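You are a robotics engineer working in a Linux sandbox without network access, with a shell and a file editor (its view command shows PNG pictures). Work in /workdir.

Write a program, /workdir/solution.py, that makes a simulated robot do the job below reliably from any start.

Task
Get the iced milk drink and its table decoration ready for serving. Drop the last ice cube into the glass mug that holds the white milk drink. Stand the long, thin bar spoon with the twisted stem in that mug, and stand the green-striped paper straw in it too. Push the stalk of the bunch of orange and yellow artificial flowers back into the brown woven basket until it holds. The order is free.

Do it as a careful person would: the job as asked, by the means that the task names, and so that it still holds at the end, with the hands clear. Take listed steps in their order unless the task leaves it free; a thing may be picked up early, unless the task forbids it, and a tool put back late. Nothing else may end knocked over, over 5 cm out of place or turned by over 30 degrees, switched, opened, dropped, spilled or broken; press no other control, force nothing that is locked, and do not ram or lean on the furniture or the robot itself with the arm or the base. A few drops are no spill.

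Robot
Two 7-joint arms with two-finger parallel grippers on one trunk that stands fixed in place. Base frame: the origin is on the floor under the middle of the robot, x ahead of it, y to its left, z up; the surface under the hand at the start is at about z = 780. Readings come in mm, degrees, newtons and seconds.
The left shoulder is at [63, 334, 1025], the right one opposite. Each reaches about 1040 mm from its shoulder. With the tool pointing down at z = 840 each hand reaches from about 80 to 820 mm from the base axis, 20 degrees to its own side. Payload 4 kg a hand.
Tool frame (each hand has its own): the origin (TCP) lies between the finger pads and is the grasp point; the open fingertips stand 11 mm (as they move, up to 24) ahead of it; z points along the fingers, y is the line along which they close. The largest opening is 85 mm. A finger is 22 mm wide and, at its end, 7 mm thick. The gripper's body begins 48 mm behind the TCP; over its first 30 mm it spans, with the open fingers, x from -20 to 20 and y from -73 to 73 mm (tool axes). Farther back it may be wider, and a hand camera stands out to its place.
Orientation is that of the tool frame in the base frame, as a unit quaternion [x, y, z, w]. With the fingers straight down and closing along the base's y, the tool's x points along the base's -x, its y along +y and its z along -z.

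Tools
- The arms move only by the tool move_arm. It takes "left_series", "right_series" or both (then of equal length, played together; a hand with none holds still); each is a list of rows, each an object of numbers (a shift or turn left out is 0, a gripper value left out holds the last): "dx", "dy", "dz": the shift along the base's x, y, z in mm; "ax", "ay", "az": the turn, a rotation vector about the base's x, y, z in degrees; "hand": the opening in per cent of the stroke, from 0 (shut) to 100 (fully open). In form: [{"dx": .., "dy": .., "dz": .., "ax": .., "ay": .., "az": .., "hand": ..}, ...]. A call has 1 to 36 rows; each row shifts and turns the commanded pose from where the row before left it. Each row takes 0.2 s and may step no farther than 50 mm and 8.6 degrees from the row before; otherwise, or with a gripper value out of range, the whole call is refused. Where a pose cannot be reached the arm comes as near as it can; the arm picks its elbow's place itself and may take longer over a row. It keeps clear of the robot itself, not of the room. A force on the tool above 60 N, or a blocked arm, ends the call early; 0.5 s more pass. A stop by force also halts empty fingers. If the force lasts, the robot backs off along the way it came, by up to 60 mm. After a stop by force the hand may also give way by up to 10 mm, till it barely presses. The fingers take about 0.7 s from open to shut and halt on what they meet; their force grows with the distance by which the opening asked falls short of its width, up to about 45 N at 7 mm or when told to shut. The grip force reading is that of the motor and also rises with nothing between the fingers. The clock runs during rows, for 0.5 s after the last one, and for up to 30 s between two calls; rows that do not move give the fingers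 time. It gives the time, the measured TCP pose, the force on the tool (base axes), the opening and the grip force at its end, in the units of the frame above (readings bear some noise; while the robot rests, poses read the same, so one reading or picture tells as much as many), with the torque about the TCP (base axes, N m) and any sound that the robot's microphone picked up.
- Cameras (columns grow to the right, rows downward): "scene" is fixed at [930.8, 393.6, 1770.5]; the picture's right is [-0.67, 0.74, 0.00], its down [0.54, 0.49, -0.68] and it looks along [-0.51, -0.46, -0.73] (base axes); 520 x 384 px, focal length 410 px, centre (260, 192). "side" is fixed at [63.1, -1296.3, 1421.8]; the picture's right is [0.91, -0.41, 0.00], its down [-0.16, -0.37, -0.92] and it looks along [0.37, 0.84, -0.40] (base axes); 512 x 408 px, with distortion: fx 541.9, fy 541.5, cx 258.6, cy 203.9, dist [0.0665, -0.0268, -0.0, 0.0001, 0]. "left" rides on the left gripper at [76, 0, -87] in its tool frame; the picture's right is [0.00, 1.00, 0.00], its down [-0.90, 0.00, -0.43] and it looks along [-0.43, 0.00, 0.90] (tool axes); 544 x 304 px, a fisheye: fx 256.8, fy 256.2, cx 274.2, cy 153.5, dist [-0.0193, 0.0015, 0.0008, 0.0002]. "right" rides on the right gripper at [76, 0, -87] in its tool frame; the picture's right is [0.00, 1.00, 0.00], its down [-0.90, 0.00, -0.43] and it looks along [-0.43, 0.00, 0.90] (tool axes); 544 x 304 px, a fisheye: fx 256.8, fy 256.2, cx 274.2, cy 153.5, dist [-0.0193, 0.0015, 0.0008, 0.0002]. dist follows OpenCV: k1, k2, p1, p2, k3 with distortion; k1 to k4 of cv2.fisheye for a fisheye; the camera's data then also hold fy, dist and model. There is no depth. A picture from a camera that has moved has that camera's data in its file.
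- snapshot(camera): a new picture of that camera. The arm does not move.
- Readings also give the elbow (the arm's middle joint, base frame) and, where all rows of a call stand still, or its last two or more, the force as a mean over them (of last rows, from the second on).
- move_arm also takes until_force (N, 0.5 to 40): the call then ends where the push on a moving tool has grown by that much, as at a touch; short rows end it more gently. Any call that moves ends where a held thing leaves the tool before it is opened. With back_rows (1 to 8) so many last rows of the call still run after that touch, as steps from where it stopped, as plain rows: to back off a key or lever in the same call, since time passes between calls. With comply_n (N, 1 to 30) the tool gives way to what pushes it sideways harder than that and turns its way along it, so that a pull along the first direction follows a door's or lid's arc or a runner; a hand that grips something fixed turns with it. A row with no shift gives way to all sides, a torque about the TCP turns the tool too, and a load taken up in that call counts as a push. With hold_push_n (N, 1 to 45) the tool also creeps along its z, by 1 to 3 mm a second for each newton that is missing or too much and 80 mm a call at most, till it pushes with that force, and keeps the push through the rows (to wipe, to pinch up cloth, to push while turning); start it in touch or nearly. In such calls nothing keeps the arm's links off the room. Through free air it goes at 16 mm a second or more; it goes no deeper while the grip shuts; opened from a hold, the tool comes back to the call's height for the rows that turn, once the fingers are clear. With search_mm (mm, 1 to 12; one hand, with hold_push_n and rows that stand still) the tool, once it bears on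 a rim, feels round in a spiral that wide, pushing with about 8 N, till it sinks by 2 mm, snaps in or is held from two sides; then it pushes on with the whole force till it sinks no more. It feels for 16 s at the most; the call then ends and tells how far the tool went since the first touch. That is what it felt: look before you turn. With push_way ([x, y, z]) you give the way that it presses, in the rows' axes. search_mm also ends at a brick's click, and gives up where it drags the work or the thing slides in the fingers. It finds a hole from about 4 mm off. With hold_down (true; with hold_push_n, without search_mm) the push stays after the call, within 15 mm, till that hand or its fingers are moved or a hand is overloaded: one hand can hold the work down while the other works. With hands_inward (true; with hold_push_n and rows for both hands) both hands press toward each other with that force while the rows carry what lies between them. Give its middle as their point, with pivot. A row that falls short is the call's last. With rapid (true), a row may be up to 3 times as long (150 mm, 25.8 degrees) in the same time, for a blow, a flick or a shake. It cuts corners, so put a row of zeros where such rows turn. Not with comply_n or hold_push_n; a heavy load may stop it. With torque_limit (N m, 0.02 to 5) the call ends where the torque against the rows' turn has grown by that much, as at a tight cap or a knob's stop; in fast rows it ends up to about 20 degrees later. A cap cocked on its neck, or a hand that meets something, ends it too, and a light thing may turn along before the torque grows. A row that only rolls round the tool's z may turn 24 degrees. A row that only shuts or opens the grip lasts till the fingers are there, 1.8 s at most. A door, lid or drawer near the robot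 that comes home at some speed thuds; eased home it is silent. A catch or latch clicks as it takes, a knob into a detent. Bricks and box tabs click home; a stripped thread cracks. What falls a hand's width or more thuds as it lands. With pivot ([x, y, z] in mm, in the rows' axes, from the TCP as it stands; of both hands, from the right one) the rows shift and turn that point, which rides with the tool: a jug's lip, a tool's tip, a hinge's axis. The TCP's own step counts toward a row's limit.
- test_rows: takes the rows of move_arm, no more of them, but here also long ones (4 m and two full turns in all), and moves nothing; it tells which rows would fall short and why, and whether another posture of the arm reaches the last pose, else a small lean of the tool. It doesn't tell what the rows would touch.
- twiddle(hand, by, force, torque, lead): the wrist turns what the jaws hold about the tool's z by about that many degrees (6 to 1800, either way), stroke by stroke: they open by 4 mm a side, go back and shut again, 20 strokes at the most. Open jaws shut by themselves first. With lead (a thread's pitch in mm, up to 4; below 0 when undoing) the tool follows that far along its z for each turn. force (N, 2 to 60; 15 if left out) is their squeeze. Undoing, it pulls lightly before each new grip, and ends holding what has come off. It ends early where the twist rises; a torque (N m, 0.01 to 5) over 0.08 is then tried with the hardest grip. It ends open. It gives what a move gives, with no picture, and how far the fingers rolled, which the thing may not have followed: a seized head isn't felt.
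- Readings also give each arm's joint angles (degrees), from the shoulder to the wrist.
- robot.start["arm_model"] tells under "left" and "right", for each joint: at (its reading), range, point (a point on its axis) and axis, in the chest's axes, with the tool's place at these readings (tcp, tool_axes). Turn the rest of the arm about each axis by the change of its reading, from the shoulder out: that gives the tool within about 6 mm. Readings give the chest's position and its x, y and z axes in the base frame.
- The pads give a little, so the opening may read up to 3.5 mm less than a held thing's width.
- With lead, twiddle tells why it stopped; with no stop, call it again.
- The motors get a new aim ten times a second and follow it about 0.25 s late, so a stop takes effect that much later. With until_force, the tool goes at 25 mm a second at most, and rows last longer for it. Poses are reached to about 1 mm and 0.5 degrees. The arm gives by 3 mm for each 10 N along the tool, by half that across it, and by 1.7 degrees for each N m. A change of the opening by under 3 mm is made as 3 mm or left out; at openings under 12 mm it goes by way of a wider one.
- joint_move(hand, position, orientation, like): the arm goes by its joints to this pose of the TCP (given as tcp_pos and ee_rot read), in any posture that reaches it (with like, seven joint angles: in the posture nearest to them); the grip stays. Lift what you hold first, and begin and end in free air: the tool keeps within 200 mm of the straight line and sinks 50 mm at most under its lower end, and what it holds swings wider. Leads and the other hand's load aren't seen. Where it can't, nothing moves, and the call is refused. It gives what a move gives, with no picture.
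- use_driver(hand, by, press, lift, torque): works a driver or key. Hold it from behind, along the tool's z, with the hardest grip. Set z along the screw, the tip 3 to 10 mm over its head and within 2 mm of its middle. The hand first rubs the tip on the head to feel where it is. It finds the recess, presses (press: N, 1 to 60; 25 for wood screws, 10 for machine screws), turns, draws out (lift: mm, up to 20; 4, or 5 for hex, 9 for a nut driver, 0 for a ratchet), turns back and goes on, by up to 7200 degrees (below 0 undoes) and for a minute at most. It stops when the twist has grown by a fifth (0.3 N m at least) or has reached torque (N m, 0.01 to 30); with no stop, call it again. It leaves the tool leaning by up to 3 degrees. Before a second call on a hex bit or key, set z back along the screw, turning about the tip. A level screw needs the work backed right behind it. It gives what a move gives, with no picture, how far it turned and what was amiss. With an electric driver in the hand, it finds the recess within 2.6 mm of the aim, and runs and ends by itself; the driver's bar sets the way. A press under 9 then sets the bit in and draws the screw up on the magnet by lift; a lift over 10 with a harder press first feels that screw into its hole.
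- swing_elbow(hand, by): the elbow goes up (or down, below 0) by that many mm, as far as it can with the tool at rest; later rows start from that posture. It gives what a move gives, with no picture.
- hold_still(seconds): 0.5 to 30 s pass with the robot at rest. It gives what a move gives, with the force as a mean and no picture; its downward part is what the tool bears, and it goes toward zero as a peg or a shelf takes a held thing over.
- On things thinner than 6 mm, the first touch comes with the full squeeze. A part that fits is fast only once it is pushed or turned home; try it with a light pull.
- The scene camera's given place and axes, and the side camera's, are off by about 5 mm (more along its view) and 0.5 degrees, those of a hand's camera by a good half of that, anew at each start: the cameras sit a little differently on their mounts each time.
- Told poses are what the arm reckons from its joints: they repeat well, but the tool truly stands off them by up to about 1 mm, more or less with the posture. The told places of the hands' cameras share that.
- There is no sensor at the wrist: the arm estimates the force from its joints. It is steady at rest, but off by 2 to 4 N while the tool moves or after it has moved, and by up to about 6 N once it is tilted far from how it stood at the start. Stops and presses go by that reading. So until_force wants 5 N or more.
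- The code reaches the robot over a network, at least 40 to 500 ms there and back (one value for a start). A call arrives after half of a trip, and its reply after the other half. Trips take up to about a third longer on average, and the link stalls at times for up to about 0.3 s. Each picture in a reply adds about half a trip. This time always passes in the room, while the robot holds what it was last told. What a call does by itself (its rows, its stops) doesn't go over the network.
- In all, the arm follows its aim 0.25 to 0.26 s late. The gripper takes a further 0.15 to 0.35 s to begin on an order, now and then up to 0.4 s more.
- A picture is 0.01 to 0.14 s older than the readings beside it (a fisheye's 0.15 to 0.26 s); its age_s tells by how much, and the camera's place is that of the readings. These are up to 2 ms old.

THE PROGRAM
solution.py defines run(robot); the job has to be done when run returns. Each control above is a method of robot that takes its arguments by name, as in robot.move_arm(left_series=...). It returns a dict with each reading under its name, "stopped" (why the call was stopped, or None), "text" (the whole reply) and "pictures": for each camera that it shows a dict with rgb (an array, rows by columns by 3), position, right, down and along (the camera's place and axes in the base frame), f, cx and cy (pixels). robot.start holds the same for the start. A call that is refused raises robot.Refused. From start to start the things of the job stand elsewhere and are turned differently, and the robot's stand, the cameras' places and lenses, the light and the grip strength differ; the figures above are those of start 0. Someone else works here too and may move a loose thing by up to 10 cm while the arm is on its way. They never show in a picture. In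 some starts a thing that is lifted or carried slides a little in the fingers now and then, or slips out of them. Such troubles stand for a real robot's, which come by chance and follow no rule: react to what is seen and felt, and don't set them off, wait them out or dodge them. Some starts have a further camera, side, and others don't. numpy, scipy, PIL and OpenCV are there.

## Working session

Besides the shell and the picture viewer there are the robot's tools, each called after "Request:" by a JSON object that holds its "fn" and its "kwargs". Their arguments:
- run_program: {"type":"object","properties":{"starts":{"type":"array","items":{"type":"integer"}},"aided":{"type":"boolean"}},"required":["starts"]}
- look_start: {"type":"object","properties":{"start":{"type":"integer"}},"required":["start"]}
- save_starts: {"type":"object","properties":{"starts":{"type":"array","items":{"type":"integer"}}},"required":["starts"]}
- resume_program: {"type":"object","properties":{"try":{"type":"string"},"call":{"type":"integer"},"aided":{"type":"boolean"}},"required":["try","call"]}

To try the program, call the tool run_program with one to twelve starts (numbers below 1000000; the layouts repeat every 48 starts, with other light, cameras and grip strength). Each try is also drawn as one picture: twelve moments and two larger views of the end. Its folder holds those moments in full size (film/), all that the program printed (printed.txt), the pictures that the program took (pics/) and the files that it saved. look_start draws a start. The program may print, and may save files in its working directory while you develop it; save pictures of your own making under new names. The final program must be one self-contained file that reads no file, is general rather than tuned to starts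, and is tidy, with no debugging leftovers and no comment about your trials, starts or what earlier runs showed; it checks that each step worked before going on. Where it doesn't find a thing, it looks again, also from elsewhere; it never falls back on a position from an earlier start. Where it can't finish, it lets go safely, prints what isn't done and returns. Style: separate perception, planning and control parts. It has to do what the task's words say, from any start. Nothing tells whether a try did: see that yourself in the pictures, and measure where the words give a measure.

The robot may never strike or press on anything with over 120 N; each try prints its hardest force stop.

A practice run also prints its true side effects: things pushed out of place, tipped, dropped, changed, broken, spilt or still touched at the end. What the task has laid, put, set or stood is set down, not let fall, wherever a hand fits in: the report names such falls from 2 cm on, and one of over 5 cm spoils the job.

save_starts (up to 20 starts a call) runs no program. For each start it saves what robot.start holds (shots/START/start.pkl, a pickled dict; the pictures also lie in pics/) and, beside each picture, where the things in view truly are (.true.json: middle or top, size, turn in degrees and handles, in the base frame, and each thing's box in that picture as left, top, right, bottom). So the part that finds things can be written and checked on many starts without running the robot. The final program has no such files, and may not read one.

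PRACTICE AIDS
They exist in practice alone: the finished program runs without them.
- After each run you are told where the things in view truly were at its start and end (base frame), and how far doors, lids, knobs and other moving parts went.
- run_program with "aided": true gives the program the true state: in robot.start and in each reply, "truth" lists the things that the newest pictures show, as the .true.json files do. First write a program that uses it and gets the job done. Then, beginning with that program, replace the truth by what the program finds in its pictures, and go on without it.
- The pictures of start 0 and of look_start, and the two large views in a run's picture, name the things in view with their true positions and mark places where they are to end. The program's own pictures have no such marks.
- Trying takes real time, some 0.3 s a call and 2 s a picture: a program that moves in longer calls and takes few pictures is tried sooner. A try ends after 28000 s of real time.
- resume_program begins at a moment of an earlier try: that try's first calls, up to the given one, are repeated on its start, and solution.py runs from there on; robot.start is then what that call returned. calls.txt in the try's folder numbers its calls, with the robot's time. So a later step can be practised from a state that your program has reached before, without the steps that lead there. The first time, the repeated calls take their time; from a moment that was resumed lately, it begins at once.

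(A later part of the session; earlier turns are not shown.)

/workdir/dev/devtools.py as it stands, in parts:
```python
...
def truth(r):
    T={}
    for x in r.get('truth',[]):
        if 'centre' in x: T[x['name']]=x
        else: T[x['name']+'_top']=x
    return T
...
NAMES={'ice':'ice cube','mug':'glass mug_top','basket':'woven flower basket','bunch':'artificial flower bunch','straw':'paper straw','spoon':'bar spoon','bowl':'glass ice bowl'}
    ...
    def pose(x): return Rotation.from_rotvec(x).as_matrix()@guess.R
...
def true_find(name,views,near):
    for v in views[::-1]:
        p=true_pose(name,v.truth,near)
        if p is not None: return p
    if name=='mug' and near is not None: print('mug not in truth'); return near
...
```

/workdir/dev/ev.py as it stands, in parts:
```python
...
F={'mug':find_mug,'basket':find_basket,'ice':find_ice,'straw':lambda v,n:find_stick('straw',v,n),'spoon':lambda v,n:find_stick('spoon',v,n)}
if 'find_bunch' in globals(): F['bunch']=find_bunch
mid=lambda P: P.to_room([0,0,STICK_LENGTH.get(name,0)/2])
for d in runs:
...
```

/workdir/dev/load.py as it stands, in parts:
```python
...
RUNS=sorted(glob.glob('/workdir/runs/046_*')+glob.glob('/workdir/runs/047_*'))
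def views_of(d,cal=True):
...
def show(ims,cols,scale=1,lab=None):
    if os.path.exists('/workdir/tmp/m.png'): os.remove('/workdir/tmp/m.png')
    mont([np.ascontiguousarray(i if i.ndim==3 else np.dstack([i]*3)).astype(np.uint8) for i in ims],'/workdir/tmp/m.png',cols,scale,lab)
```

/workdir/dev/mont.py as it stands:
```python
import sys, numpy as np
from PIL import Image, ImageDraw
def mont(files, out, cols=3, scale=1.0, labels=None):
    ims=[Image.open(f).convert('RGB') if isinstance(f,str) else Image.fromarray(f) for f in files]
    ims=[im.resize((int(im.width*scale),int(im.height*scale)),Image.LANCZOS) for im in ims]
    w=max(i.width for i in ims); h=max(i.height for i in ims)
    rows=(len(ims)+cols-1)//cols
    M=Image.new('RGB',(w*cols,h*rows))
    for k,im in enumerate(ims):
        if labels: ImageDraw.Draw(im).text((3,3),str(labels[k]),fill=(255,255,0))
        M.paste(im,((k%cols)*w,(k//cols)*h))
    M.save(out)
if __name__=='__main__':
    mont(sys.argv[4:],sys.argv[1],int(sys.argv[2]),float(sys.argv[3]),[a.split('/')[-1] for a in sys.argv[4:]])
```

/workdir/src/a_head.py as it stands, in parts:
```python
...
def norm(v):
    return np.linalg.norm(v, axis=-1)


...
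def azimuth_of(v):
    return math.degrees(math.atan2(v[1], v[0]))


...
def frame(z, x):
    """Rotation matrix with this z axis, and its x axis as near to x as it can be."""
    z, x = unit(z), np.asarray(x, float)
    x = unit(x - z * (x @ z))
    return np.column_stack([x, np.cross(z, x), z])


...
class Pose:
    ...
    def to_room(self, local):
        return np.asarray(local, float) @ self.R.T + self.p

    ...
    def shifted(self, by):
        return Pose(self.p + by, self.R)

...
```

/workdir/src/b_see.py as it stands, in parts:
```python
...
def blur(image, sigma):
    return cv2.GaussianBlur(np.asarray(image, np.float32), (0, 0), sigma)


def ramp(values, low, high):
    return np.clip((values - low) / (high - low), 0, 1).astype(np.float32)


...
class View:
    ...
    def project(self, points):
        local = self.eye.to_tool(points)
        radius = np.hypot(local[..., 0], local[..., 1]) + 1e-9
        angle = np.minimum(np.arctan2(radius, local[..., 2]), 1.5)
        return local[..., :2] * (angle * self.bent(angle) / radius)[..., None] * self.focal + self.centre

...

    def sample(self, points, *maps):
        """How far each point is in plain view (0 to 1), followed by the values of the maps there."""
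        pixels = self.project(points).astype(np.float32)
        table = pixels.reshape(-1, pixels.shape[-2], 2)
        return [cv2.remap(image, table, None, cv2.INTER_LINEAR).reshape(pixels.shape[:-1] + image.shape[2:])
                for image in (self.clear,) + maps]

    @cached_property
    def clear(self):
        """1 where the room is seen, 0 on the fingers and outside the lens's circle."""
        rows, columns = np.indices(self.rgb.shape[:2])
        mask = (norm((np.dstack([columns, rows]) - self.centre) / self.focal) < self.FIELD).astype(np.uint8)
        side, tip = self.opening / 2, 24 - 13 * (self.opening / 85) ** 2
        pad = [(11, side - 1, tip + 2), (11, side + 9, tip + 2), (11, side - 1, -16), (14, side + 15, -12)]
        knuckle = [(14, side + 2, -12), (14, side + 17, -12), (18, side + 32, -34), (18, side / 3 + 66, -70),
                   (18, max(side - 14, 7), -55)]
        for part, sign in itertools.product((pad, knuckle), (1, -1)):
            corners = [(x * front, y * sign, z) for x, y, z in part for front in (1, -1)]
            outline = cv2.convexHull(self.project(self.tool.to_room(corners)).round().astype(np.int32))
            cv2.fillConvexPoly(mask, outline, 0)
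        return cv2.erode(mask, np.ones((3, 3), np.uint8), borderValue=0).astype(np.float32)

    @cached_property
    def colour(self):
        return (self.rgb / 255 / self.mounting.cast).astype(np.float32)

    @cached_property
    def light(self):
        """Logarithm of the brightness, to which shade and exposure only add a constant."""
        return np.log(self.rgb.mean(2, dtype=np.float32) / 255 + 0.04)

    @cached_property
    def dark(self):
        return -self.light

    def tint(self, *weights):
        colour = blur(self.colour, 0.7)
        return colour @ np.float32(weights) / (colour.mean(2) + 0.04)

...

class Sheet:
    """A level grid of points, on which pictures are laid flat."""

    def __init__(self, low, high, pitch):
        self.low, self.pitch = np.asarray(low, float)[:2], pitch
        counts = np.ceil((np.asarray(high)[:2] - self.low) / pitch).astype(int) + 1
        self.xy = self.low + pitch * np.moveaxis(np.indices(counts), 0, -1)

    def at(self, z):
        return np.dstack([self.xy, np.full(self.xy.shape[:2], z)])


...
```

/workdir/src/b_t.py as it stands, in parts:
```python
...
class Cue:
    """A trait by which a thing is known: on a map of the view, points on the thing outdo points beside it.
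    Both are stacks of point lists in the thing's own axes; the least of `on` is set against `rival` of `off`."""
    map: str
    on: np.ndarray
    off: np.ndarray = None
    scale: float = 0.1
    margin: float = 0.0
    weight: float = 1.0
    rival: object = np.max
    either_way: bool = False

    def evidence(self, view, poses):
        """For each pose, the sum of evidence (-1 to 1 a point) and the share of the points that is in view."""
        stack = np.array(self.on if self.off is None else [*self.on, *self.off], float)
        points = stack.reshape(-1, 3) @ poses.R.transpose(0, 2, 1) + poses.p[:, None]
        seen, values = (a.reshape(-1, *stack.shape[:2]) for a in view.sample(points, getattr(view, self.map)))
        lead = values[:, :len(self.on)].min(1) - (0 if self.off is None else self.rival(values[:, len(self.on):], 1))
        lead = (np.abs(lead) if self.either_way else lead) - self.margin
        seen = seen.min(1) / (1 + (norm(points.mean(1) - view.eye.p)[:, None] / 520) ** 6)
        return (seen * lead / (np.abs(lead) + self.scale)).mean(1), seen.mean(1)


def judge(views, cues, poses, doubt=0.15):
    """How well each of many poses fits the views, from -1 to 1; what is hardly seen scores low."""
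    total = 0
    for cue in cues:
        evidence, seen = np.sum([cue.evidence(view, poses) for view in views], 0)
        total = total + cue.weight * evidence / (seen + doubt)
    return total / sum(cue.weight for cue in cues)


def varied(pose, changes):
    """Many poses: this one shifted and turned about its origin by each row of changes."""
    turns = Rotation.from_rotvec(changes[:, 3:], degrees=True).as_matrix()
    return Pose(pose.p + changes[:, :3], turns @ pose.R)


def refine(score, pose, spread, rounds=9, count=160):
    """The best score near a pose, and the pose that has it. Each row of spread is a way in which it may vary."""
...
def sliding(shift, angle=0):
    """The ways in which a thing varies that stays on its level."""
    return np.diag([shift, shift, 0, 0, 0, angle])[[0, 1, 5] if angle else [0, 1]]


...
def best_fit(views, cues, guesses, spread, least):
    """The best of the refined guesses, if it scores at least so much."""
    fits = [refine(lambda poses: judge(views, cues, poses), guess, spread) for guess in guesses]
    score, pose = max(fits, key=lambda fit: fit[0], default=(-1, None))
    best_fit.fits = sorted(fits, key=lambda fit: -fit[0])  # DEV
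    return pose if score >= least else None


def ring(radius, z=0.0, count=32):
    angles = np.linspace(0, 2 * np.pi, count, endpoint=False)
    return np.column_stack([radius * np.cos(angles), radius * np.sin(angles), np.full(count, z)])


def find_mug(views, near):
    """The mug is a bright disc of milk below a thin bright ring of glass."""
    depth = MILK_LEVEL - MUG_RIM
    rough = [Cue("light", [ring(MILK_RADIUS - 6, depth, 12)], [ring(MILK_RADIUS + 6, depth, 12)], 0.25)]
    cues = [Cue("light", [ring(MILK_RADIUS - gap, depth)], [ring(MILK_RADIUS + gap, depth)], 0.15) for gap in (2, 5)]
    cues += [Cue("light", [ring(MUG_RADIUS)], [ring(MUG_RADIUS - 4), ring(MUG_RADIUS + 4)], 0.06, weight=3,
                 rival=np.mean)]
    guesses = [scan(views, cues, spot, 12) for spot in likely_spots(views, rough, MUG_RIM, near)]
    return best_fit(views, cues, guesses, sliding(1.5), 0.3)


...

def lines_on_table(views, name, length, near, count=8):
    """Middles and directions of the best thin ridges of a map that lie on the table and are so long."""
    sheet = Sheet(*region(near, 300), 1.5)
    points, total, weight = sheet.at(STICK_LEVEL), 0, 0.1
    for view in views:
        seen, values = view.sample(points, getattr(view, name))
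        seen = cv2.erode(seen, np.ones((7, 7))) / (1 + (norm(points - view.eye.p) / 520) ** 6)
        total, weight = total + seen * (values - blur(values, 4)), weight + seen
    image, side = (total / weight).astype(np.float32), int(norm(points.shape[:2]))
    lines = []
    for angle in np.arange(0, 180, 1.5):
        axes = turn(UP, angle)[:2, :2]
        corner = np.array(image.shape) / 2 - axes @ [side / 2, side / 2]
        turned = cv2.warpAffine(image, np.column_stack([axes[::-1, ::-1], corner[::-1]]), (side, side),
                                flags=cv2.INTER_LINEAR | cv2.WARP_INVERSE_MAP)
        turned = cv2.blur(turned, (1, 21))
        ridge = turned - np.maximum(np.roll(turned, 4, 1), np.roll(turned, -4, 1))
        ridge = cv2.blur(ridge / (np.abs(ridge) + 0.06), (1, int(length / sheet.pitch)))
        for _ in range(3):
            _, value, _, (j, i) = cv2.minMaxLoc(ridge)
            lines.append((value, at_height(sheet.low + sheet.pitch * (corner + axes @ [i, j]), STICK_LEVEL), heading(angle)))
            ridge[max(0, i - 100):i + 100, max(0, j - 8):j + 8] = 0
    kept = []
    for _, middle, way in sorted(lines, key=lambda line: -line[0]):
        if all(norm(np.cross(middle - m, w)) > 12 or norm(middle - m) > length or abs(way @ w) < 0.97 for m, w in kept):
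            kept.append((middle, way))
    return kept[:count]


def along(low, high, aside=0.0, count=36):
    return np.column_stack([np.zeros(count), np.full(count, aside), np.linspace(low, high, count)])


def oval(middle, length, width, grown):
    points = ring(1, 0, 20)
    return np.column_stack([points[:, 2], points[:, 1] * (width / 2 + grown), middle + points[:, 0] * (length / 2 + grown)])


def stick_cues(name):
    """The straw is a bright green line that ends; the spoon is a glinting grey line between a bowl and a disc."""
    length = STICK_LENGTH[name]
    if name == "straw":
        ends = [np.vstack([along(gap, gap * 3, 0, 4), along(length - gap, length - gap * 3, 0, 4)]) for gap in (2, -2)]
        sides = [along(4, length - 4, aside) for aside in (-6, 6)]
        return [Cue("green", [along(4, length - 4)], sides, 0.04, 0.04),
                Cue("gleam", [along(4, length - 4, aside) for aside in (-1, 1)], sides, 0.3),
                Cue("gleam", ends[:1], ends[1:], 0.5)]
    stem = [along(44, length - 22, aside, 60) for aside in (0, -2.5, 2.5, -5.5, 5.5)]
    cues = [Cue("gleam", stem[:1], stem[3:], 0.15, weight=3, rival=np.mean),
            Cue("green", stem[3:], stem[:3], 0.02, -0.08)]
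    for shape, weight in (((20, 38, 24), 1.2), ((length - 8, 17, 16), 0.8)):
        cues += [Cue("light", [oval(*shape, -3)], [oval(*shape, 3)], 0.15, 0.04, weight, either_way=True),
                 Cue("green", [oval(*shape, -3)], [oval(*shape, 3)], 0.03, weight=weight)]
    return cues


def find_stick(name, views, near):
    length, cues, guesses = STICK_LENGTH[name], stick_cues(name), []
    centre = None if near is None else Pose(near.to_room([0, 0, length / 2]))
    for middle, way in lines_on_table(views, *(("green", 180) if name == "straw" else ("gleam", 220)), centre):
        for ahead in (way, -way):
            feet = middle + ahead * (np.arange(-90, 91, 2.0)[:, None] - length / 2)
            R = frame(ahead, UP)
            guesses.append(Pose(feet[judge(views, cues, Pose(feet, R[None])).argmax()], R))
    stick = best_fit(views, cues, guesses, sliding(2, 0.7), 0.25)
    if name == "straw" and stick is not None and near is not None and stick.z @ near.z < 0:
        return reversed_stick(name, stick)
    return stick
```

```bash
cd /workdir; python - <<'EOF'
s=open('/workdir/src/b_t.py').read()
a=s.index('def judge'); b=s.index('def varied')
s=s[:a]+'''def judge(views, cues, poses, doubt=0.15):
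    """How well each of many poses fits the views, from -1 to 1. The weakest cue in view counts for a third,
    and what is hardly seen scores low."""
    evidence, seen = np.sum([[cue.evidence(view, poses) for cue in cues] for view in views], 0).transpose(1, 0, 2)
    mean = np.average(evidence / (seen + doubt), 0, [cue.weight for cue in cues])
    return (2 * mean + ((evidence + 0.3 * doubt) / (seen + doubt)).min(0)) / 3


'''+s[b:]
a=s.index('    cues = [Cue("gleam", stem[:1]'); b=s.index('def find_stick')
s=s[:a]+'''    cues = [Cue("gleam", stem[:1], [side], 0.12, weight=1.5) for side in stem[3:]]
    cues += [Cue("green", stem[3:], stem[:3], 0.02, -0.08, weight=0.3)]
    for shape in ((20, 38, 24), (length - 8, 17, 16)):
        cues += [Cue(name, [oval(*shape, -3)], [oval(*shape, 3)], scale) for name, scale in (("gleam", 0.12), ("green", 0.02))]
    return cues


'''+s[b:]
s=s.replace('''    either_way: bool = False
''','').replace('''        lead = (np.abs(lead) if self.either_way else lead) - self.margin
''','''        lead = lead - self.margin
''')
open('/workdir/src/b_t.py','w').write(s)
EOF
cat > tmp/c13.py <<'EOF'
exec(open('dev/load.py').read())
ims=[]
for d in (RUNS[2],RUNS[9]):
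    views=views_of(d)[:8]; sheet = Sheet(*WORKTOP, 1.5)
    points, total, weight = sheet.at(STICK_LEVEL), 0, 0.1
    for view in views:
        seen, values = view.sample(points, view.gleam)
        seen = cv2.erode(seen, np.ones((7, 7))) / (1 + (norm(points - view.eye.p) / 520) ** 6)
        total, weight = total + seen * (values - blur(values, 4)), weight + seen
    im=np.dstack([np.clip(128+total/weight*500,0,255)]*3).astype(np.uint8)
    for m,w in lines_on_table(views,'gleam',220,None):
        for s in (-110,110): cv2.circle(im,tuple(((m+w*s)[:2]-sheet.low)[::-1].__truediv__(1.5).round().astype(int).tolist()),4,(255,0,0),1)
    ims.append(im[:, :760])
show(ims,2)
EOF
python tmp/c13.py & (python dev/ev.py spoon "hover spoon,near spoon") > tmp/o2; wait; cat tmp/o2 | grep :
```

```text
t13 57:0.37 -1.9,-1.9 a-0.1 /0.31@723,-363 | 58:0.54 -0.8,-2.1 a0.6 /0.37@724,-362
rt2 45:0.40 1.0,1.7 a1.0 /0.36@392,-305 | 46:0.49 1.3,-1.5 a0.8 /0.41@393,-305
101 49:0.50 0.6,-2.3 a-0.2 /0.38@360,-476 | 50:0.56 0.7,-1.9 a1.0 /0.42@361,-477
102 74:0.45 -0.2,-2.8 a-0.3 /0.37@533,-195 | 75:0.48 1.0,-3.1 a-0.3 /0.32@370,-362
103 62:0.52 -0.0,-0.4 a0.7 /0.33@475,-180 | 63:0.34 -1.2,-9.8 a0.1 /0.29@304,-500 | 64:0.49 -0.0,0.0 a0.9 /0.31@323,-441 | 65:0.57 -0.4,-1.4 a0.6 /0.40@316,-462
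104 47:0.53 -0.8,0.2 a-0.3 /0.35@673,-371 | 48:0.59 -0.6,-1.7 a-0.2 /0.40@363,-314
105 62:0.52 -0.9,-3.4 a0.4 /0.42@439,-273 | 63:0.59 0.1,-1.8 a0.2 /0.44@440,-273
107 70:0.35 -1.4,-2.8 a-0.6 /0.36@548,-155 | 71:0.47 -1.7,-1.6 a-0.5 /0.36@547,-154
108 49:0.47 -1.0,-2.2 a0.3 /0.31@667,-537 | 50:0.60 -1.6,-2.7 a0.3 /0.37@281,-346
109 57:0.41 -0.7,-2.4 a-0.1 /0.29@717,-370 | 58:0.55 -0.4,-1.9 a0.1 /0.37@722,-364
110 51:0.28 -0.0,-2.7 a-0.3 /0.32@294,-537 | 52:0.43 0.3,-3.5 a-0.2 /0.34@345,-338
111 47:0.51 0.3,-0.6 a0.3 /0.29@609,-316 | 48:0.48 -0.0,1.4 a0.5 /0.33@351,-158
```

View /workdir/tmp/m.png

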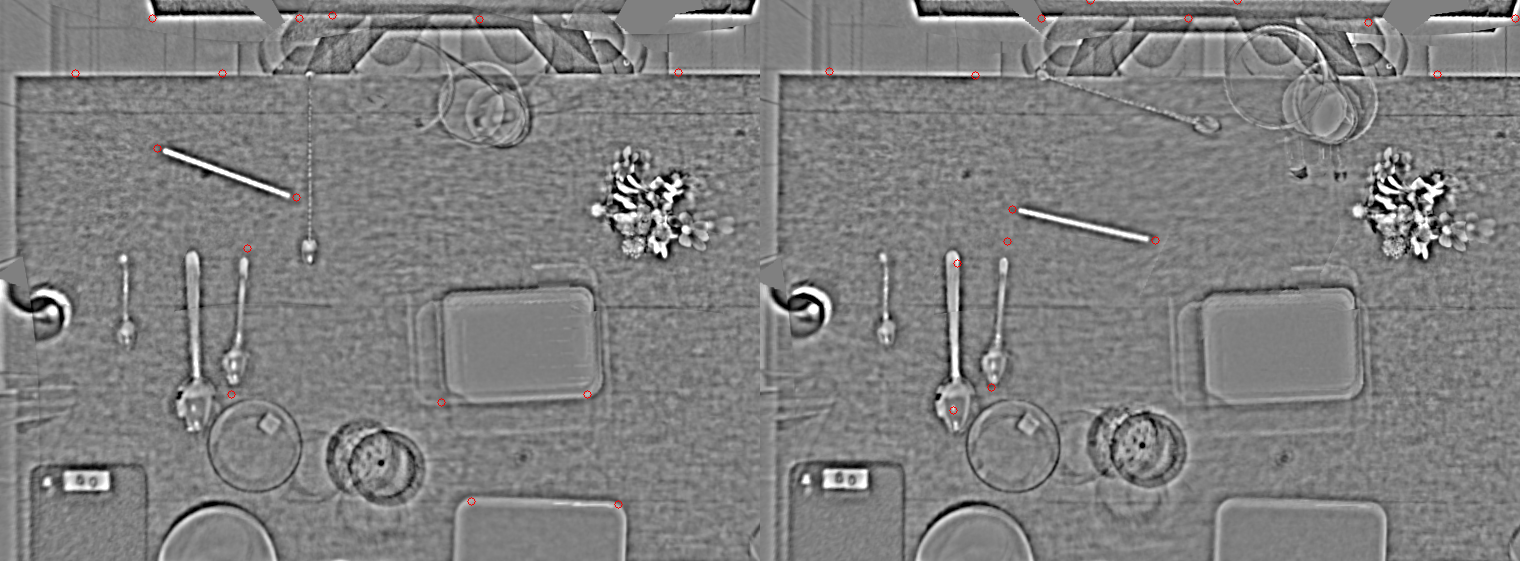

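```bash
cd /workdir; python - <<'EOF'
s=open('/workdir/src/b_t.py').read()
s=s.replace("values - blur(values, 4)), weight + seen","values - blur(values * seen, 25) / (blur(seen, 25) + 1e-6)), weight + seen")
s=s.replace('''    cues += [Cue("green", stem[3:], stem[:3], 0.02, -0.08, weight=0.3)]
''','').replace('''for aside in (0, -2.5, 2.5, -5.5, 5.5)]''','''for aside in (0, -5, 5)]''').replace("for side in stem[3:]]","for side in stem[1:]]")
a=s.index('def find_stick')
s=s[:a]+'''def slide_along(name, views, middle, way):
    """The best score of a stick that lies on a line, either way round, and its pose."""
    steps = np.arange(-90, 91, 2.0)[:, None] - STICK_LENGTH[name] / 2
    poses = Pose(np.vstack([middle + way * steps, middle - way * steps]),
                 np.repeat([frame(way, UP), frame(-way, UP)], len(steps), 0))
    scores = judge(views, stick_cues(name), poses)
    return scores.max(), Pose(poses.p[scores.argmax()], poses.R[scores.argmax()])


def find_stick(name, views, near):
    cues, rival = stick_cues(name), next(other for other in STICK_LENGTH if other != name)
    if near is not None:
        stick = best_fit(views, cues, [near], sliding(3, 1), 0.25)
        if stick is not None:
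            return stick
    centre = None if near is None else Pose(near.to_room([0, 0, STICK_LENGTH[name] / 2]))
    guesses = []
    for line in lines_on_table(views, *(("green", 180) if name == "straw" else ("gleam", 220)), centre):
        score, guess = slide_along(name, views, *line)
        if name == "straw" or score > slide_along(rival, views, *line)[0]:
            guesses.append(guess)
    return best_fit(views, cues, guesses, sliding(2, 0.7), 0.3)


'''
open('/workdir/src/b_t.py','w').write(s)
s=open('/workdir/dev/ev.py').read()
s=s.replace("mid=lambda","if name in STICK_LENGTH and mode!='x': F[name]=lambda v,n:find_stick(name,v,None if n is None else n.shifted(np.array([30,30,0.])) if os.environ.get('W') else n)\nmid=lambda")
open('/workdir/dev/ev.py','w').write(s)
EOF
(python dev/ev.py spoon both; python dev/ev.py straw both;) > tmp/o1 & (W=1 python dev/ev.py spoon "hover spoon,near spoon"; for n in mug ice basket; do python dev/ev.py $n both | tr '\n' ' '; echo; done ) > tmp/o2; wait; cat tmp/o1 tmp/o2 | grep :
```

```text
t13 0:0.47 -1.4,-0.9 a0.1 /0.27@299,415
rt2 0:0.41 1.0,0.3 a0.0 /0.22@779,-374
100 0:0.23 -1.0,3.5 a-0.2 /0.29@600,-314
101 0:0.52 0.5,-2.0 a0.1 /0.33@308,-244
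102 0:0.47 -0.4,-2.3 a-0.3 /0.43@528,-198
103 0:0.36 0.5,-0.3 a0.1 /0.22@604,-369
104 0:none /0.23@604,-369
105 0:0.52 -0.6,-1.5 a0.0 /0.20@784,-326
106 0:0.47 1.0,-2.6 a0.0 /0.21@762,-438
107 0:none /0.33@537,-151
108 0:0.38 -1.2,-1.4 a-0.1 /0.23@663,-436
109 0:0.44 -0.1,1.4 a0.5 /0.27@629,-366
110 0:0.48 1.1,-1.4 a0.2 /0.26@299,577
111 0:none /0.26@297,-494
t13 0:0.56 0.5,1.4 a0.4 /0.05
rt2 0:0.44 -0.7,-1.7 a-0.2 /-0.06
100 0:0.51 0.8,-1.7 a-0.0 /-0.08
101 0:0.38 0.5,-0.1 a-0.3 /0.02
102 0:0.44 -0.5,-0.2 a0.3 /-0.06
103 0:0.37 -0.1,0.1 a0.0 /-0.06
104 0:0.34 0.1,-0.2 a-0.4 /-0.06
105 0:0.38 0.3,1.1 a-0.6 /-0.05
106 0:0.46 0.2,0.7 a0.2 /-0.00
107 0:0.36 -2.1,-0.1 a0.1 /-0.07
108 0:0.54 1.2,-1.3 a-0.3 /-0.06
109 0:0.51 -0.4,0.7 a0.3 /0.06
110 0:0.43 -0.7,0.7 a-0.3 /-0.05
111 0:0.42 0.0,-0.3 a-0.3 /-0.06
t13 57:0.37 -1.9,-1.9 a-0.1 /0.32@724,-368 | 58:0.54 -0.8,-2.1 a0.6 /0.36@723,-362
rt2 45:0.39 0.7,1.6 a1.1 /0.27@660,-360 | 46:0.49 1.1,-1.5 a0.7 /0.26@358,-113
101 49:0.50 0.6,-2.3 a-0.2 /0.29@728,-189 | 50:0.57 0.8,-1.9 a1.0 /0.37@672,-429
102 74:0.45 -0.1,-2.8 a-0.3 /0.41@482,-97 | 75:0.48 0.9,-3.1 a-0.3 /0.31@468,-44
103 62:0.51 -0.1,-0.4 a0.7 /0.33@295,-132 | 63:none /0.33@329,-428 | 64:0.49 -0.1,0.6 a0.9 /0.31@525,-372 | 65:0.57 -0.3,-1.4 a0.6 /0.36@666,-535
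104 47:0.53 -0.8,0.2 a-0.3 /0.35@673,-371 | 48:0.60 -0.6,-1.7 a-0.2 /0.33@669,-551
105 62:0.52 -0.9,-3.4 a0.4 /0.34@239,-276 | 63:0.59 0.1,-1.7 a0.3 /0.28@610,-307
107 70:0.34 -1.6,-2.8 a-0.6 /0.35@548,-155 | 71:0.47 -1.7,-1.6 a-0.5 /0.39@547,-155
108 49:0.47 -1.0,-2.2 a0.3 /0.31@667,-538 | 50:0.60 -1.6,-2.7 a0.3 /0.31@204,-314
109 57:0.40 -0.6,-2.4 a-0.1 /0.32@710,-433 | 58:0.56 -0.3,-1.9 a0.2 /0.36@722,-364
110 51:none /0.34@719,-371 | 52:0.43 0.3,-3.5 a-0.2 /0.30@248,-306
111 47:0.51 0.3,-0.6 a0.2 /0.27@746,-388 | 48:0.48 -0.0,1.3 a0.5 /0.22@311,-340
t13 0:0.53 1.0,2.3 /0.25@612,587 rt2 0:0.54 0.2,1.9 /0.20@1003,-384 100 0:0.50 -0.7,-1.5 /0.21@798,668 101 0:0.51 0.6,-0.7 /0.25@565,541 102 0:0.50 0.4,-0.2 /0.22@799,668 103 0:0.51 0.6,0.3 /0.22@1023,-218 104 0:0.48 0.2,-0.2 /0.22@558,582 105 0:0.51 -0.4,0.8 /0.21@851,668 106 0:0.46 -0.6,0.7 /0.21@851,615 107 0:0.60 1.4,1.3 /0.19 108 0:0.43 0.6,-0.1 /0.22@187,-321 109 0:0.51 0.0,1.1 /0.25@608,588 110 0:0.51 -0.8,0.2 /0.19 111 0:0.55 -0.1,1.2 /0.23@957,-345 
t13 0:0.53 1.3,2.2 a-2.0 /0.29@229,263 rt2 0:0.47 1.3,3.0 a-5.1 /0.25@1004,195 100 0:0.52 0.6,-0.7 a-4.9 /0.42@627,639 101 0:0.59 0.7,-0.1 a1.5 /0.36@238,262 102 0:0.52 0.4,-0.0 a-5.3 /0.39@601,672 103 0:0.56 0.5,-0.3 a-2.2 /0.35@559,628 104 0:0.57 0.9,0.0 a-2.7 /0.37@559,629 105 0:0.50 -1.7,0.2 a-5.3 /0.38@660,636 106 0:0.48 1.0,1.6 a-4.1 /0.24@994,-26 107 0:0.50 1.4,-2.5 a-1.6 /0.42@630,639 108 0:0.58 1.8,0.5 a-3.9 /0.34@557,624 109 0:0.53 0.6,0.3 a0.1 /0.30@603,629 110 0:0.51 -0.5,-1.6 a-2.8 /0.35@609,626 111 0:0.53 -0.1,0.1 a0.7 /0.37@227,-257 
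t13 0:0.51 1.5,1.7 /0.27@679,598 rt2 0:0.36 1.5,2.8 /0.23@724,598 100 0:0.41 -0.0,-1.1 /0.26@633,617 101 0:0.56 0.6,-0.4 /0.29@611,545 102 0:0.42 0.6,0.0 /0.26@696,609 103 0:0.56 0.7,-0.7 /0.26@600,580 104 0:0.55 0.1,-1.4 /0.27@612,592 105 0:0.39 -0.6,-0.9 /0.27@737,625 106 0:0.46 0.9,-0.4 /0.21@722,579 107 0:0.42 2.2,-2.2 /0.27@694,630 108 0:0.56 2.1,0.2 /0.27@612,578 109 0:0.50 0.1,0.4 /0.25@655,580 110 0:0.43 0.1,-1.3 /0.24@680,594 111 0:0.53 -1.2,-0.2 /0.27@693,620 
```

```bash
cd /workdir; sed -i 's/    kept = \[\]/    kept = []; lines_on_table.all = lines  # DEV/' src/b_t.py; cat > tmp/c14.py <<'EOF'
exec(open('dev/load.py').read())
for d in (RUNS[2],RUNS[6],RUNS[9],RUNS[13]):
    S=views_of(d)[:8]; T=true_find('spoon',S,None); K=lines_on_table(S,'gleam',220,None,30)
    val={id(m):v for v,m,w in lines_on_table.all}
    print(d[-3:],T.to_room([0,0,145]).round(),' '.join(f"{'*' if norm(np.cross(m-T.p,T.z))<6 and abs(w@T.z)>.99 else ''}{val[id(m)]:.2f}@{m[0]:.0f},{m[1]:.0f}/{azimuth_of(w):.0f}" for m,w in K[:22]))
    cues=stick_cues('spoon'); sc,P=refine(lambda p:judge(S,cues,p),T,sliding(1.5,.5)); print(round(sc,2),[judge(S,[c],Pose(P.p[None],P.R[None])).round(2)[0] for c in cues])
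EOF
python tmp/c14.py | sed 's/np.float[0-9]*//g'
```

```text
100 [ 443. -215.  783.] 0.89@449,-340/70 0.60@685,-676/0 0.59@670,-321/174 0.58@668,-388/2 0.57@945,136/88 0.55@297,425/90 0.52@659,-492/2 *0.48@486,-216/0 0.48@509,305/10 0.48@216,-147/90 0.42@1037,721/42 0.41@835,90/93 0.37@563,309/38 0.37@529,287/69 0.35@499,320/53 0.34@680,-65/3 0.32@235,-152/104 0.32@231,173/78 0.31@278,-192/134 0.30@1029,-142/93 0.29@369,570/87 0.29@776,-674/94
0.23 [(0.24), (0.27), (0.35), (0.49), (0.09), (0.41)]
104 [ 376. -302.  783.] 0.86@481,-146/16 0.71@616,-435/0 *0.68@367,-310/42 0.67@606,-370/174 0.59@256,-144/90 0.51@896,84/88 0.51@216,-1/90 0.47@637,-541/0 0.47@781,35/93 0.45@256,164/90 0.39@443,218/142 0.38@246,583/88 0.36@387,313/135 0.34@449,128/93 0.32@592,91/93 0.30@503,576/96 0.30@1022,201/178 0.28@456,302/82 0.28@717,-649/86 0.28@462,286/33 0.28@447,219/30 0.27@363,228/99
0.24 [(0.41), (0.28), (0.07), (0.57), (0.06), (0.59)]
107 [ 339. -130.  783.] 0.84@527,-194/78 0.61@661,-322/174 0.60@672,-390/0 0.56@673,-676/0 0.56@218,-144/90 0.50@301,441/90 0.49@948,132/88 0.49@632,-493/2 0.43@307,169/88 0.42@837,111/93 0.42@1038,720/42 0.38@515,307/10 0.35@564,310/38 0.33@534,298/70 0.32@680,-64/4 0.31@238,-151/104 0.31@304,-248/87 0.30@637,-543/106 *0.30@339,-138/74 0.27@911,-613/86 0.27@515,383/122 0.25@609,634/101
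0.26 [(0.37), (0.19), (0.19), (0.44), (0.22), (0.36)]
111 [ 354. -145.  783.] 0.88@466,-130/106 0.64@664,-321/174 0.59@298,437/90 0.58@298,-427/90 0.55@945,137/88 0.53@686,-492/0 0.52@668,-387/2 0.51@685,-679/0 0.49@217,-10/92 0.46@835,114/93 0.46@772,-581/92 *0.46@356,-137/74 0.45@511,307/10 0.43@1036,722/42 0.38@468,320/94 0.33@754,233/3 0.33@572,316/36 0.32@663,-118/26 0.31@300,-81/93 0.31@429,247/14 0.30@740,-563/10 0.29@532,297/70
0.27 [(0.4), (0.27), (0.15), (0.37), (0.41), (0.39)]
```

```bash
cd /workdir; python - <<'EOF'
s=open('/workdir/src/b_t.py').read()
a=s.index('def judge'); b=s.index('def varied')
s=s[:a]+'''def judge(views, cues, poses, doubt=0.12, strictness=7.0):
    """How well each of many poses fits the views, up to 1. The weakest cues count most, and what is hardly seen
    scores low."""
    evidence, seen = np.sum([[cue.evidence(view, poses) for cue in cues] for view in views], 0).transpose(1, 0, 2)
    merits = (evidence + 0.25 * doubt) / (seen + doubt)
    return -np.log(np.exp(-strictness * merits).mean(0)) / strictness * (seen / (seen + doubt)).mean(0)


'''+s[b:]
a=s.index('    stem = [along(44'); b=s.index('def slide_along')
s=s[:a]+'''    cues = [Cue("gleam", [along(start, start + 75, 0, 24)], [along(start, start + 75, aside, 24)], 0.1)
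            for start in (43, 118, 193) for aside in (-5, 5)]
    return cues + [Cue("green", [oval(*shape, -gap)], [oval(*shape, gap)], 0.02)
                   for shape in ((20, 38, 24), (length - 8, 17, 16)) for gap in (2.5, 4.5)]


'''+s[b:]
s=s.replace("    weight: float = 1.0\n","").replace(''', 0.06, weight=3,
                 rival=np.mean)]''',''', 0.06, rival=np.mean)]''').replace(", weight=1.5)",")")
a=s.index('def slide_along')
s=s[:a]+'''def find_stick(name, views, near):
    length, cues = STICK_LENGTH[name], stick_cues(name)
    stick = None if near is None else best_fit(views, cues, [near], sliding(3, 1), 0.22)
    if stick is not None:
        return stick
    centre = None if near is None else Pose(near.to_room([0, 0, length / 2]))
    steps, guesses = np.arange(-90, 91, 3.0)[:, None] - length / 2, []
    for middle, way in lines_on_table(views, *(("green", 180) if name == "straw" else ("gleam", 220)), centre):
        for ahead in (way, -way):
            feet, R = middle + ahead * steps, frame(ahead, UP)
            scores = judge(views, cues, Pose(feet, R[None]))
            guesses.append((scores.max(), Pose(feet[scores.argmax()], R)))
    guesses.sort(key=lambda guess: -guess[0])
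    return best_fit(views, cues, [pose for _, pose in guesses[:5]], sliding(2, 0.7), 0.26)


'''
s=s.replace("near, count=8):\n    \"\"\"Middles","near, count=30):\n    \"\"\"Middles")
open('/workdir/src/b_t.py','w').write(s)
EOF
cat > dev/evall.sh <<'EOF'
f(){ echo "$*: $(python dev/ev.py "$@" | grep : | sed 's/ a[-0-9.]*//g' | tr '\n' ';' | cut -c1-1700)"; }
"$@"
EOF
source dev/evall.sh; (f spoon both; f straw both; f mug both; f mug "mug,check ice") > tmp/o1 & (W=1 f spoon "hover spoon,near spoon"; f ice both; f basket both ) > tmp/o2; wait; cat tmp/o1 tmp/o2
```

```text
spoon both: t13 0:0.60 -1.7,-1.9 /0.42@400,-321;rt2 0:0.48 0.8,3.0 /0.33@392,-305;100 0:0.30 -0.6,-1.0 /0.32@437,-377;101 0:0.54 0.5,-1.7 /0.36@360,-495;102 0:0.54 -0.6,-2.3 /0.38@370,-364;103 0:0.52 0.9,-0.0 /0.32@402,-161;104 0:0.42 0.3,1.0 /0.32@374,-304;105 0:0.55 -0.7,-0.8 /0.41@439,-270;106 0:0.56 0.8,-1.0 /0.42@420,-300;107 0:0.31 -1.7,-4.2 /0.32@538,-147;108 0:0.49 -1.0,0.5 /0.33@472,-229;109 0:0.58 0.0,-0.1 /0.42@399,-321;110 0:0.50 0.9,0.4 /0.39@346,-343;111 0:0.34 0.5,-2.3 /0.29@482,-184;
straw both: t13 0:0.55 0.5,1.3 /0.01;rt2 0:0.44 -0.7,-1.7 /-0.07;100 0:0.50 0.7,-1.6 /-0.06;101 0:0.36 0.6,-0.1 /0.03;102 0:0.44 -0.5,-0.1 /-0.04;103 0:0.37 -0.0,0.2 /-0.06;104 0:0.33 0.1,-0.2 /-0.05;105 0:0.37 0.3,1.2 /-0.03;106 0:0.45 0.2,0.7 /-0.05;107 0:0.36 -2.2,-0.1 /-0.06;108 0:0.53 1.2,-1.3 /-0.06;109 0:0.51 -0.4,0.5 /0.05;110 0:0.43 -0.7,0.7 /-0.05;111 0:0.42 0.0,0.3 /-0.04;
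mug both: t13 0:0.52 1.1,2.3 /0.25@612,587;rt2 0:0.54 0.3,1.9 /0.22@1006,-386;100 0:0.51 -0.7,-1.5 /0.24@955,-345;101 0:0.48 0.1,-1.0 /0.27@565,541;102 0:0.51 0.4,-0.2 /0.23@799,668;103 0:0.51 0.7,0.4 /0.22@748,613;104 0:0.46 0.2,-0.4 /0.23@559,586;105 0:0.51 -0.6,1.0 /0.22@851,668;106 0:0.48 -0.6,0.7 /0.23@851,615;107 0:0.59 1.6,1.4 /0.23@955,-348;108 0:0.42 0.7,-0.2 /0.24@556,585;109 0:0.47 0.3,1.2 /0.25@608,588;110 0:0.50 -0.9,1.0 /0.21@803,611;111 0:0.54 0.0,1.4 /0.24@957,-345;
mug mug,check ice: t13 25:0.50 0.7,1.5 /0.26@426,235 | 27:0.49 1.0,2.4 /0.24@364,190 | 52:0.30 3.7,2.5 /0.20@400,240 | 62:0.28 1.3,3.1 /0.23@480,169;rt2 13:0.42 0.0,1.7 /0.25@670,103 | 15:0.41 1.6,0.5 /0.20 | 40:0.35 2.6,-0.5 /0.23@486,19 | 50:0.31 4.0,-2.2 /0.24@484,21;100 13:0.59 0.8,-0.3 /0.22@311,3 | 15:0.55 0.5,-0.5 /0.21@248,187;101 15:0.51 0.5,0.5 /0.21@391,66 | 17:0.51 1.0,0.0 /0.18 | 44:0.40 1.9,-1.2 /0.24@376,-7 | 54:0.39 1.0,-3.2 /0.22@407,21;102 13:0.59 0.2,0.8 /0.20 | 15:0.57 0.4,0.5 /0.20 | 79:0.32 0.2,-0.3 /0.22@399,85;103 13:0.51 1.1,0.4 /0.20@241,81 | 15:0.52 1.0,0.2 /0.21@233,62 | 69:0.38 1.1,-1.6 /0.21@255,139;104 13:0.48 0.6,-1.9 /0.28@204,-110 | 15:0.50 -0.2,-1.9 /0.20@314,16 | 42:0.46 0.2,0.1 /0.19 | 52:0.36 -2.1,1.1 /0.18;105 13:0.56 0.2,0.4 /0.21@356,122 | 15:0.58 -0.4,0.4 /0.17 | 67:0.27 -3.5,8.1 /0.22@410,207;106 13:0.54 -2.0,-0.2 /0.23@428,-30 | 15:0.48 -1.8,0.6 /0.25@328,-104;107 15:0.53 3.0,1.3 /0.21@253,264 | 17:0.53 3.5,1.3 /0.25@458,264 | 65:0.42 2.0,0.6 /0.22@337,174 | 75:0.34 1.8,0.4 /0.23@274,249;108 15:0.56 -0.6,0.1 /0.22@426,-89 | 17:0.58 -1.0,0.7 /0.18 | 44:0.41 -0.4,0.6 /0.19 | 54:0.33 1.0,-0.2 /0.21@279,129;109 13:0.50 -0.9,1.0 /0.22@420,254 | 15:0.48 -1.6,0.9 /0.20@364,246 | 52:0.40 2.3,0.5 /0.30@458,121 | 62:0.31 0.5,0.0 /0.26@485,164;110 13:0.49 0.1,0.5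 /0.22@245,224 | 15:0.51 1.5,-0.3 /0.25@451,212 | 46:0.38 -0.9,-0.2 /0.18 | 56:0.31 1.0,0.2 /0.23@267,230;111 13:0.39 -1.2,0.2 /0.25@320,13 | 15:0.39 -1.7,-0.7 /0.28@298,5 | 42:0.41 0.3,0.8 /0.16 | 52:0.35 -0.5,0.9 /0.29@273,183;
spoon hover spoon,near spoon: t13 57:0.48 -2.1,-2.5 /0.33@401,-323 | 58:0.53 -1.2,-1.3 /0.31@406,-340;rt2 45:0.52 0.3,1.6 /0.38@391,-305 | 46:0.55 -0.2,-0.3 /0.39@388,-321;101 49:0.55 0.8,-2.0 /0.38@361,-477 | 50:0.57 1.4,-2.4 /0.40@361,-477;102 74:0.42 -0.2,-4.3 /0.40@369,-362 | 75:0.40 1.2,11.3 /0.40@371,-363;103 62:0.52 -0.7,-2.4 /0.29@308,-358 | 63:none /0.28@612,-362 | 64:0.51 -0.2,-0.9 /0.33@317,-460 | 65:0.55 -0.1,1.3 /0.35@306,-494;104 47:none /0.22@413,-269 | 48:none /0.27@411,-269;105 62:0.49 -0.7,-4.0 /0.39@439,-273 | 63:0.56 0.3,-1.9 /0.40@440,-273;107 70:0.32 -1.8,-3.6 /0.28@335,-147 | 71:0.44 -1.6,-3.0 /0.40@338,-138;108 49:0.49 -1.4,-0.5 /0.32@283,-325 | 50:0.57 -1.4,-2.4 /0.34@279,-367;109 57:0.52 -0.2,-1.7 /0.38@400,-324 | 58:0.54 -0.4,-0.8 /0.34@406,-341;110 51:0.43 0.3,0.7 /0.33@344,-334 | 52:0.47 0.3,-0.9 /0.32@345,-340;111 47:0.47 0.2,0.9 /0.39@348,-166 | 48:0.45 -0.4,1.5 /0.38@350,-161;
ice both: t13 0:0.51 1.3,2.3 /0.26@230,263;rt2 0:0.44 1.3,3.0 /0.24@1005,195;100 0:0.50 0.7,-0.7 /0.32@607,672;101 0:0.58 0.7,-0.1 /0.26@558,579;102 0:0.50 0.4,-0.0 /0.31@601,672;103 0:0.55 0.5,-0.3 /0.29@557,623;104 0:0.55 0.9,0.1 /0.31@553,586;105 0:0.49 -1.7,0.3 /0.32@660,635;106 0:0.47 1.5,1.6 /0.23@995,-26;107 0:0.48 1.2,-2.4 /0.34@241,267;108 0:0.56 2.0,0.4 /0.28@557,624;109 0:0.51 0.7,0.3 /0.23@605,630;110 0:0.50 -0.6,-1.5 /0.29@607,624;111 0:0.51 -0.3,0.5 /0.29@228,-257;
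basket both: t13 0:0.46 2.4,1.4 /0.26@680,598;rt2 0:0.34 1.0,2.5 /0.23@724,598;100 0:0.37 0.1,-1.9 /0.25@678,623;101 0:0.55 0.8,-0.8 /0.27@611,543;102 0:0.37 1.3,-0.4 /0.25@679,624;103 0:0.55 0.9,-0.7 /0.25@600,579;104 0:0.53 0.2,-1.3 /0.25@612,592;105 0:0.35 -0.6,-1.8 /0.24@738,625;106 0:0.41 1.7,-0.8 /0.22@722,599;107 0:0.39 2.7,-3.4 /0.24@681,622;108 0:0.53 1.9,-0.6 /0.26@612,578;109 0:0.46 1.5,-0.5 /0.24@655,579;110 0:0.38 0.3,-2.6 /0.23@679,595;111 0:0.50 -1.9,-0.9 /0.26@678,625;
```

```bash
cd /workdir; python - <<'EOF'
s=open('/workdir/src/b_t.py').read()
s=s.replace('''    return cues + [Cue("green", [oval''','''    cues += [Cue("green", [along(50, 250, 9)], [along(50 + ahead, 250 + ahead, aside) for ahead in (0, 4, 8) for aside in (-1.5, 1.5)],
                 0.02, -0.095)]
    return cues + [Cue("green", [oval''')
a=s.index('def find_stick')
s=s[:a]+'''def find_stick(name, views, near):
    length, cues = STICK_LENGTH[name], stick_cues(name)
    centre = None if near is None else Pose(near.to_room([0, 0, length / 2]))
    steps, guesses = np.arange(-90, 91, 3.0)[:, None] - length / 2, []
    for middle, way in lines_on_table(views, *(("green", 180) if name == "straw" else ("gleam", 220)), centre):
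        for ahead in (way, -way):
            if near is None or ahead @ near.z > -0.9:
                feet, R = middle + ahead * steps, frame(ahead, UP)
                scores = judge(views, cues, Pose(feet, R[None]))
                guesses.append((scores.max(), Pose(feet[scores.argmax()], R)))
    guesses = [pose for _, pose in sorted(guesses, key=lambda guess: -guess[0])[:5]]
    return best_fit(views, cues, guesses + ([] if near is None else [near]), sliding(2, 0.7), 0.27)


'''
s=s.replace('''    cues = [Cue("light", [ring(MILK_RADIUS - gap, depth)], [ring(MILK_RADIUS + gap, depth)], 0.15) for gap in (2, 5)]''',
'''    cues = [Cue("light", [ring(MILK_RADIUS - gap, depth)], [ring(MILK_RADIUS + gap, z) for z in (depth, MUG_FLOOR - MUG_RIM)],
                0.15, rival=np.min) for gap in (2, 5)]''')
open('/workdir/src/b_t.py','w').write(s)
EOF
source dev/evall.sh; (f spoon both; f mug both; f mug "mug,check ice") > tmp/o1 & (W=1 f spoon "hover spoon,near spoon" ) > tmp/o2; wait; cat tmp/o1 tmp/o2
```

```text
spoon both: t13 0:0.61 -1.7,-1.9 /0.43@400,-321;rt2 0:0.49 0.8,3.0 /0.35@392,-305;100 0:0.32 -0.6,-1.0 /0.27@441,-216;101 0:0.54 0.5,-1.7 /0.38@360,-495;102 0:0.55 -0.6,-2.2 /0.39@370,-364;103 0:0.53 0.9,-0.0 /0.33@306,-359;104 0:0.44 0.3,1.0 /0.34@374,-304;105 0:0.56 -0.7,-0.8 /0.42@439,-270;106 0:0.57 0.8,-1.0 /0.43@420,-300;107 0:0.32 -1.7,-4.2 /0.28@539,-145;108 0:0.50 -1.0,0.5 /0.34@283,-326;109 0:0.59 0.0,-0.1 /0.43@399,-321;110 0:0.51 0.9,0.4 /0.41@346,-343;111 0:0.35 0.5,-2.3 /0.28@297,-495;
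mug both: t13 0:0.67 1.1,2.0 /0.30@612,587;rt2 0:0.64 0.2,1.8 /0.30@993,-380;100 0:0.62 -0.7,-1.5 /0.37@954,-344;101 0:0.65 0.9,-0.8 /0.32@565,541;102 0:0.60 -0.3,-0.5 /0.26@799,668;103 0:0.63 -0.3,-0.7 /0.27@744,576;104 0:0.64 0.4,0.1 /0.30@558,582;105 0:0.63 -0.4,0.5 /0.31@1010,-371;106 0:0.53 -0.6,0.7 /0.32@997,-386;107 0:0.68 1.4,1.3 /0.35@954,-348;108 0:0.55 0.7,0.0 /0.33@564,588;109 0:0.67 -0.2,1.2 /0.30@622,592;110 0:0.67 -0.9,-0.0 /0.27@617,588;111 0:0.68 -0.3,1.0 /0.36@956,-345;
mug mug,check ice: t13 25:0.59 0.3,2.0 /0.34@364,176 | 27:0.59 0.4,2.7 /0.32@361,187 | 52:0.38 3.7,2.5 /0.33@613,69 | 62:0.39 1.8,1.8 /0.28@532,140;rt2 13:0.59 -0.2,1.8 /0.31@660,108 | 15:0.54 0.3,1.4 /0.26@542,-24 | 40:0.41 2.8,-0.4 /0.31@486,18 | 50:0.39 4.2,-2.2 /0.30@482,19;100 13:0.64 0.8,-0.9 /0.29@480,148 | 15:0.63 0.8,-1.0 /0.25@410,63;101 15:0.58 0.5,0.8 /0.27@376,65 | 17:0.59 0.9,0.4 /0.26@385,66 | 44:0.46 1.7,-0.7 /0.28@451,-134 | 54:0.49 1.2,-2.7 /0.27@406,22;102 13:0.64 -0.1,0.6 /0.26@293,78 | 15:0.62 0.2,0.8 /0.23@283,68 | 79:0.35 0.2,-0.3 /0.31@401,78;103 13:0.63 -0.1,0.3 /0.26@241,81 | 15:0.60 0.9,0.4 /0.27@232,62 | 69:0.50 0.6,-1.0 /0.25@254,140;104 13:0.60 -0.3,-1.4 /0.35@204,-109 | 15:0.57 -0.1,-1.7 /0.26@319,4 | 42:0.56 0.2,0.3 /0.28@298,-148 | 52:0.42 -2.1,1.1 /0.24@466,-150;105 13:0.60 0.2,0.2 /0.27@438,-5 | 15:0.64 -0.3,0.2 /0.25@480,101 | 67:0.31 3.9,1.3 /0.26@458,95;106 13:0.61 -1.7,-0.5 /0.31@347,-155 | 15:0.56 -1.7,-0.4 /0.28@328,-104;107 15:0.61 2.5,0.9 /0.26@473,260 | 17:0.60 3.4,1.3 /0.32@472,310 | 65:0.51 2.0,0.8 /0.27@309,257 | 75:0.40 1.6,0.5 /0.31@270,240;108 15:0.61 -0.4,0.3 /0.28@249,107 | 17:0.63 -0.9,0.6 /0.28@304,-53 | 44:0.52 -0.4,0.7 /0.27@334,62 | 54:0.46 0.2,0.8 /0.27@237,10;109 13:0.60 -0.9,-0.2 /0.28@435,256 | 15:0.57 -1.1,0.9 /0.28@454,129 |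 52:0.48 2.3,0.3 /0.34@458,121 | 62:0.40 0.5,0.6 /0.29@499,157;110 13:0.59 0.3,-0.3 /0.24@462,205 | 15:0.60 1.2,-0.0 /0.31@465,253 | 46:0.47 -0.5,-0.1 /0.25@314,198 | 56:0.38 0.9,0.2 /0.30@266,212;111 13:0.54 -1.0,-0.3 /0.31@459,204 | 15:0.51 -0.5,-0.1 /0.31@291,20 | 42:0.48 -0.8,0.1 /0.25@421,46 | 52:0.44 -0.6,1.0 /0.36@274,183;
spoon hover spoon,near spoon: t13 57:0.49 -2.2,-2.5 /0.26@663,-366 | 58:0.53 -1.2,-1.3 /0.23@365,-363;rt2 45:0.53 0.2,1.5 /0.25@703,-366 | 46:0.55 -0.1,-0.3 /0.21@429,-187;101 49:0.55 0.8,-2.0 /0.23@600,-419 | 50:0.57 1.3,-2.4 /0.25@609,-422;102 74:0.43 -0.2,-4.3 /0.24@643,-318 | 75:0.41 1.2,11.3 /0.17;103 62:0.53 -0.7,-2.4 /0.25@682,-432 | 63:none /0.29@612,-362 | 64:0.52 -0.2,-0.9 /0.27@664,-430 | 65:0.56 -0.1,1.3 /0.25@659,-426;104 47:0.51 -0.8,-1.5 /0.25@602,-437 | 48:0.57 -0.5,-2.5 /0.28@411,-269;105 62:0.50 -0.7,-4.0 /0.31@239,-276 | 63:0.56 0.3,-1.9 /0.24@674,-320;107 70:0.33 -1.8,-3.6 /0.27@549,-157 | 71:0.45 -1.6,-3.0 /0.15;108 49:0.50 -1.4,-0.5 /0.26@593,-366 | 50:0.57 -1.4,-2.4 /0.19;109 57:0.53 -0.2,-1.7 /0.26@676,-434 | 58:0.54 -0.3,-0.7 /0.20;110 51:0.44 0.3,0.7 /0.27@295,-141 | 52:0.48 0.3,-0.9 /0.20;111 47:0.48 0.2,0.9 /0.26@723,-325 | 48:0.46 -0.4,1.5 /0.18;
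```

```bash
cd /workdir; python - <<'EOF'
s=open('/workdir/src/b_see.py').read()
s=s.replace('''

class Sheet''','''
    @cached_property
    def bloom(self):
        """1 on orange and yellow, else 0."""
        return ramp(-self.blue, 0.22, 0.42) * ramp(self.tint(1, -1, 0), -0.28, -0.12) * ramp(self.light - np.median(self.light), -0.7, -0.2)

    @cached_property
    def orange(self):
        return self.bloom * ramp(self.tint(1, -1, 0), 0.05, 0.2)

    @cached_property
    def yellow(self):
        return self.bloom - self.orange

    @cached_property
    def leaf(self):
        return ramp(self.green, 0.1, 0.25) * (1 - self.bloom)


class Sheet''')
open('/workdir/src/b_see.py','w').write(s)
EOF
cat > tmp/c15.py <<'EOF'
exec(open('dev/load.py').read())
ims=[]
for d,tags in ((RUNS[3],('side bunch','check bunch')),(RUNS[9],('side bunch','near bunch')),(RUNS[13],('hover bunch','check bunch')),(RUNS[12],('hover bunch',))):
    for v in [v for v in views_of(d) if v.tag in tags][-3:]:
        T=v.truth.get(NAMES['bunch']); c=v.project(T['centre']).round().astype(int); c=np.clip(c,[125,110],[544-125,304-110]); sl=np.s_[c[1]-110:c[1]+110,c[0]-125:c[0]+125]
        m=v.orange[...,None]*[255,90,0]+v.yellow[...,None]*[255,255,0]+v.leaf[...,None]*[0,170,60]+(1-v.clear[...,None])*[0,0,90]
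        ims+=[v.rgb[sl],np.clip(m,0,255)[sl]]
show(ims,6)
EOF
python tmp/c15.py
```

```text
(no output)
```

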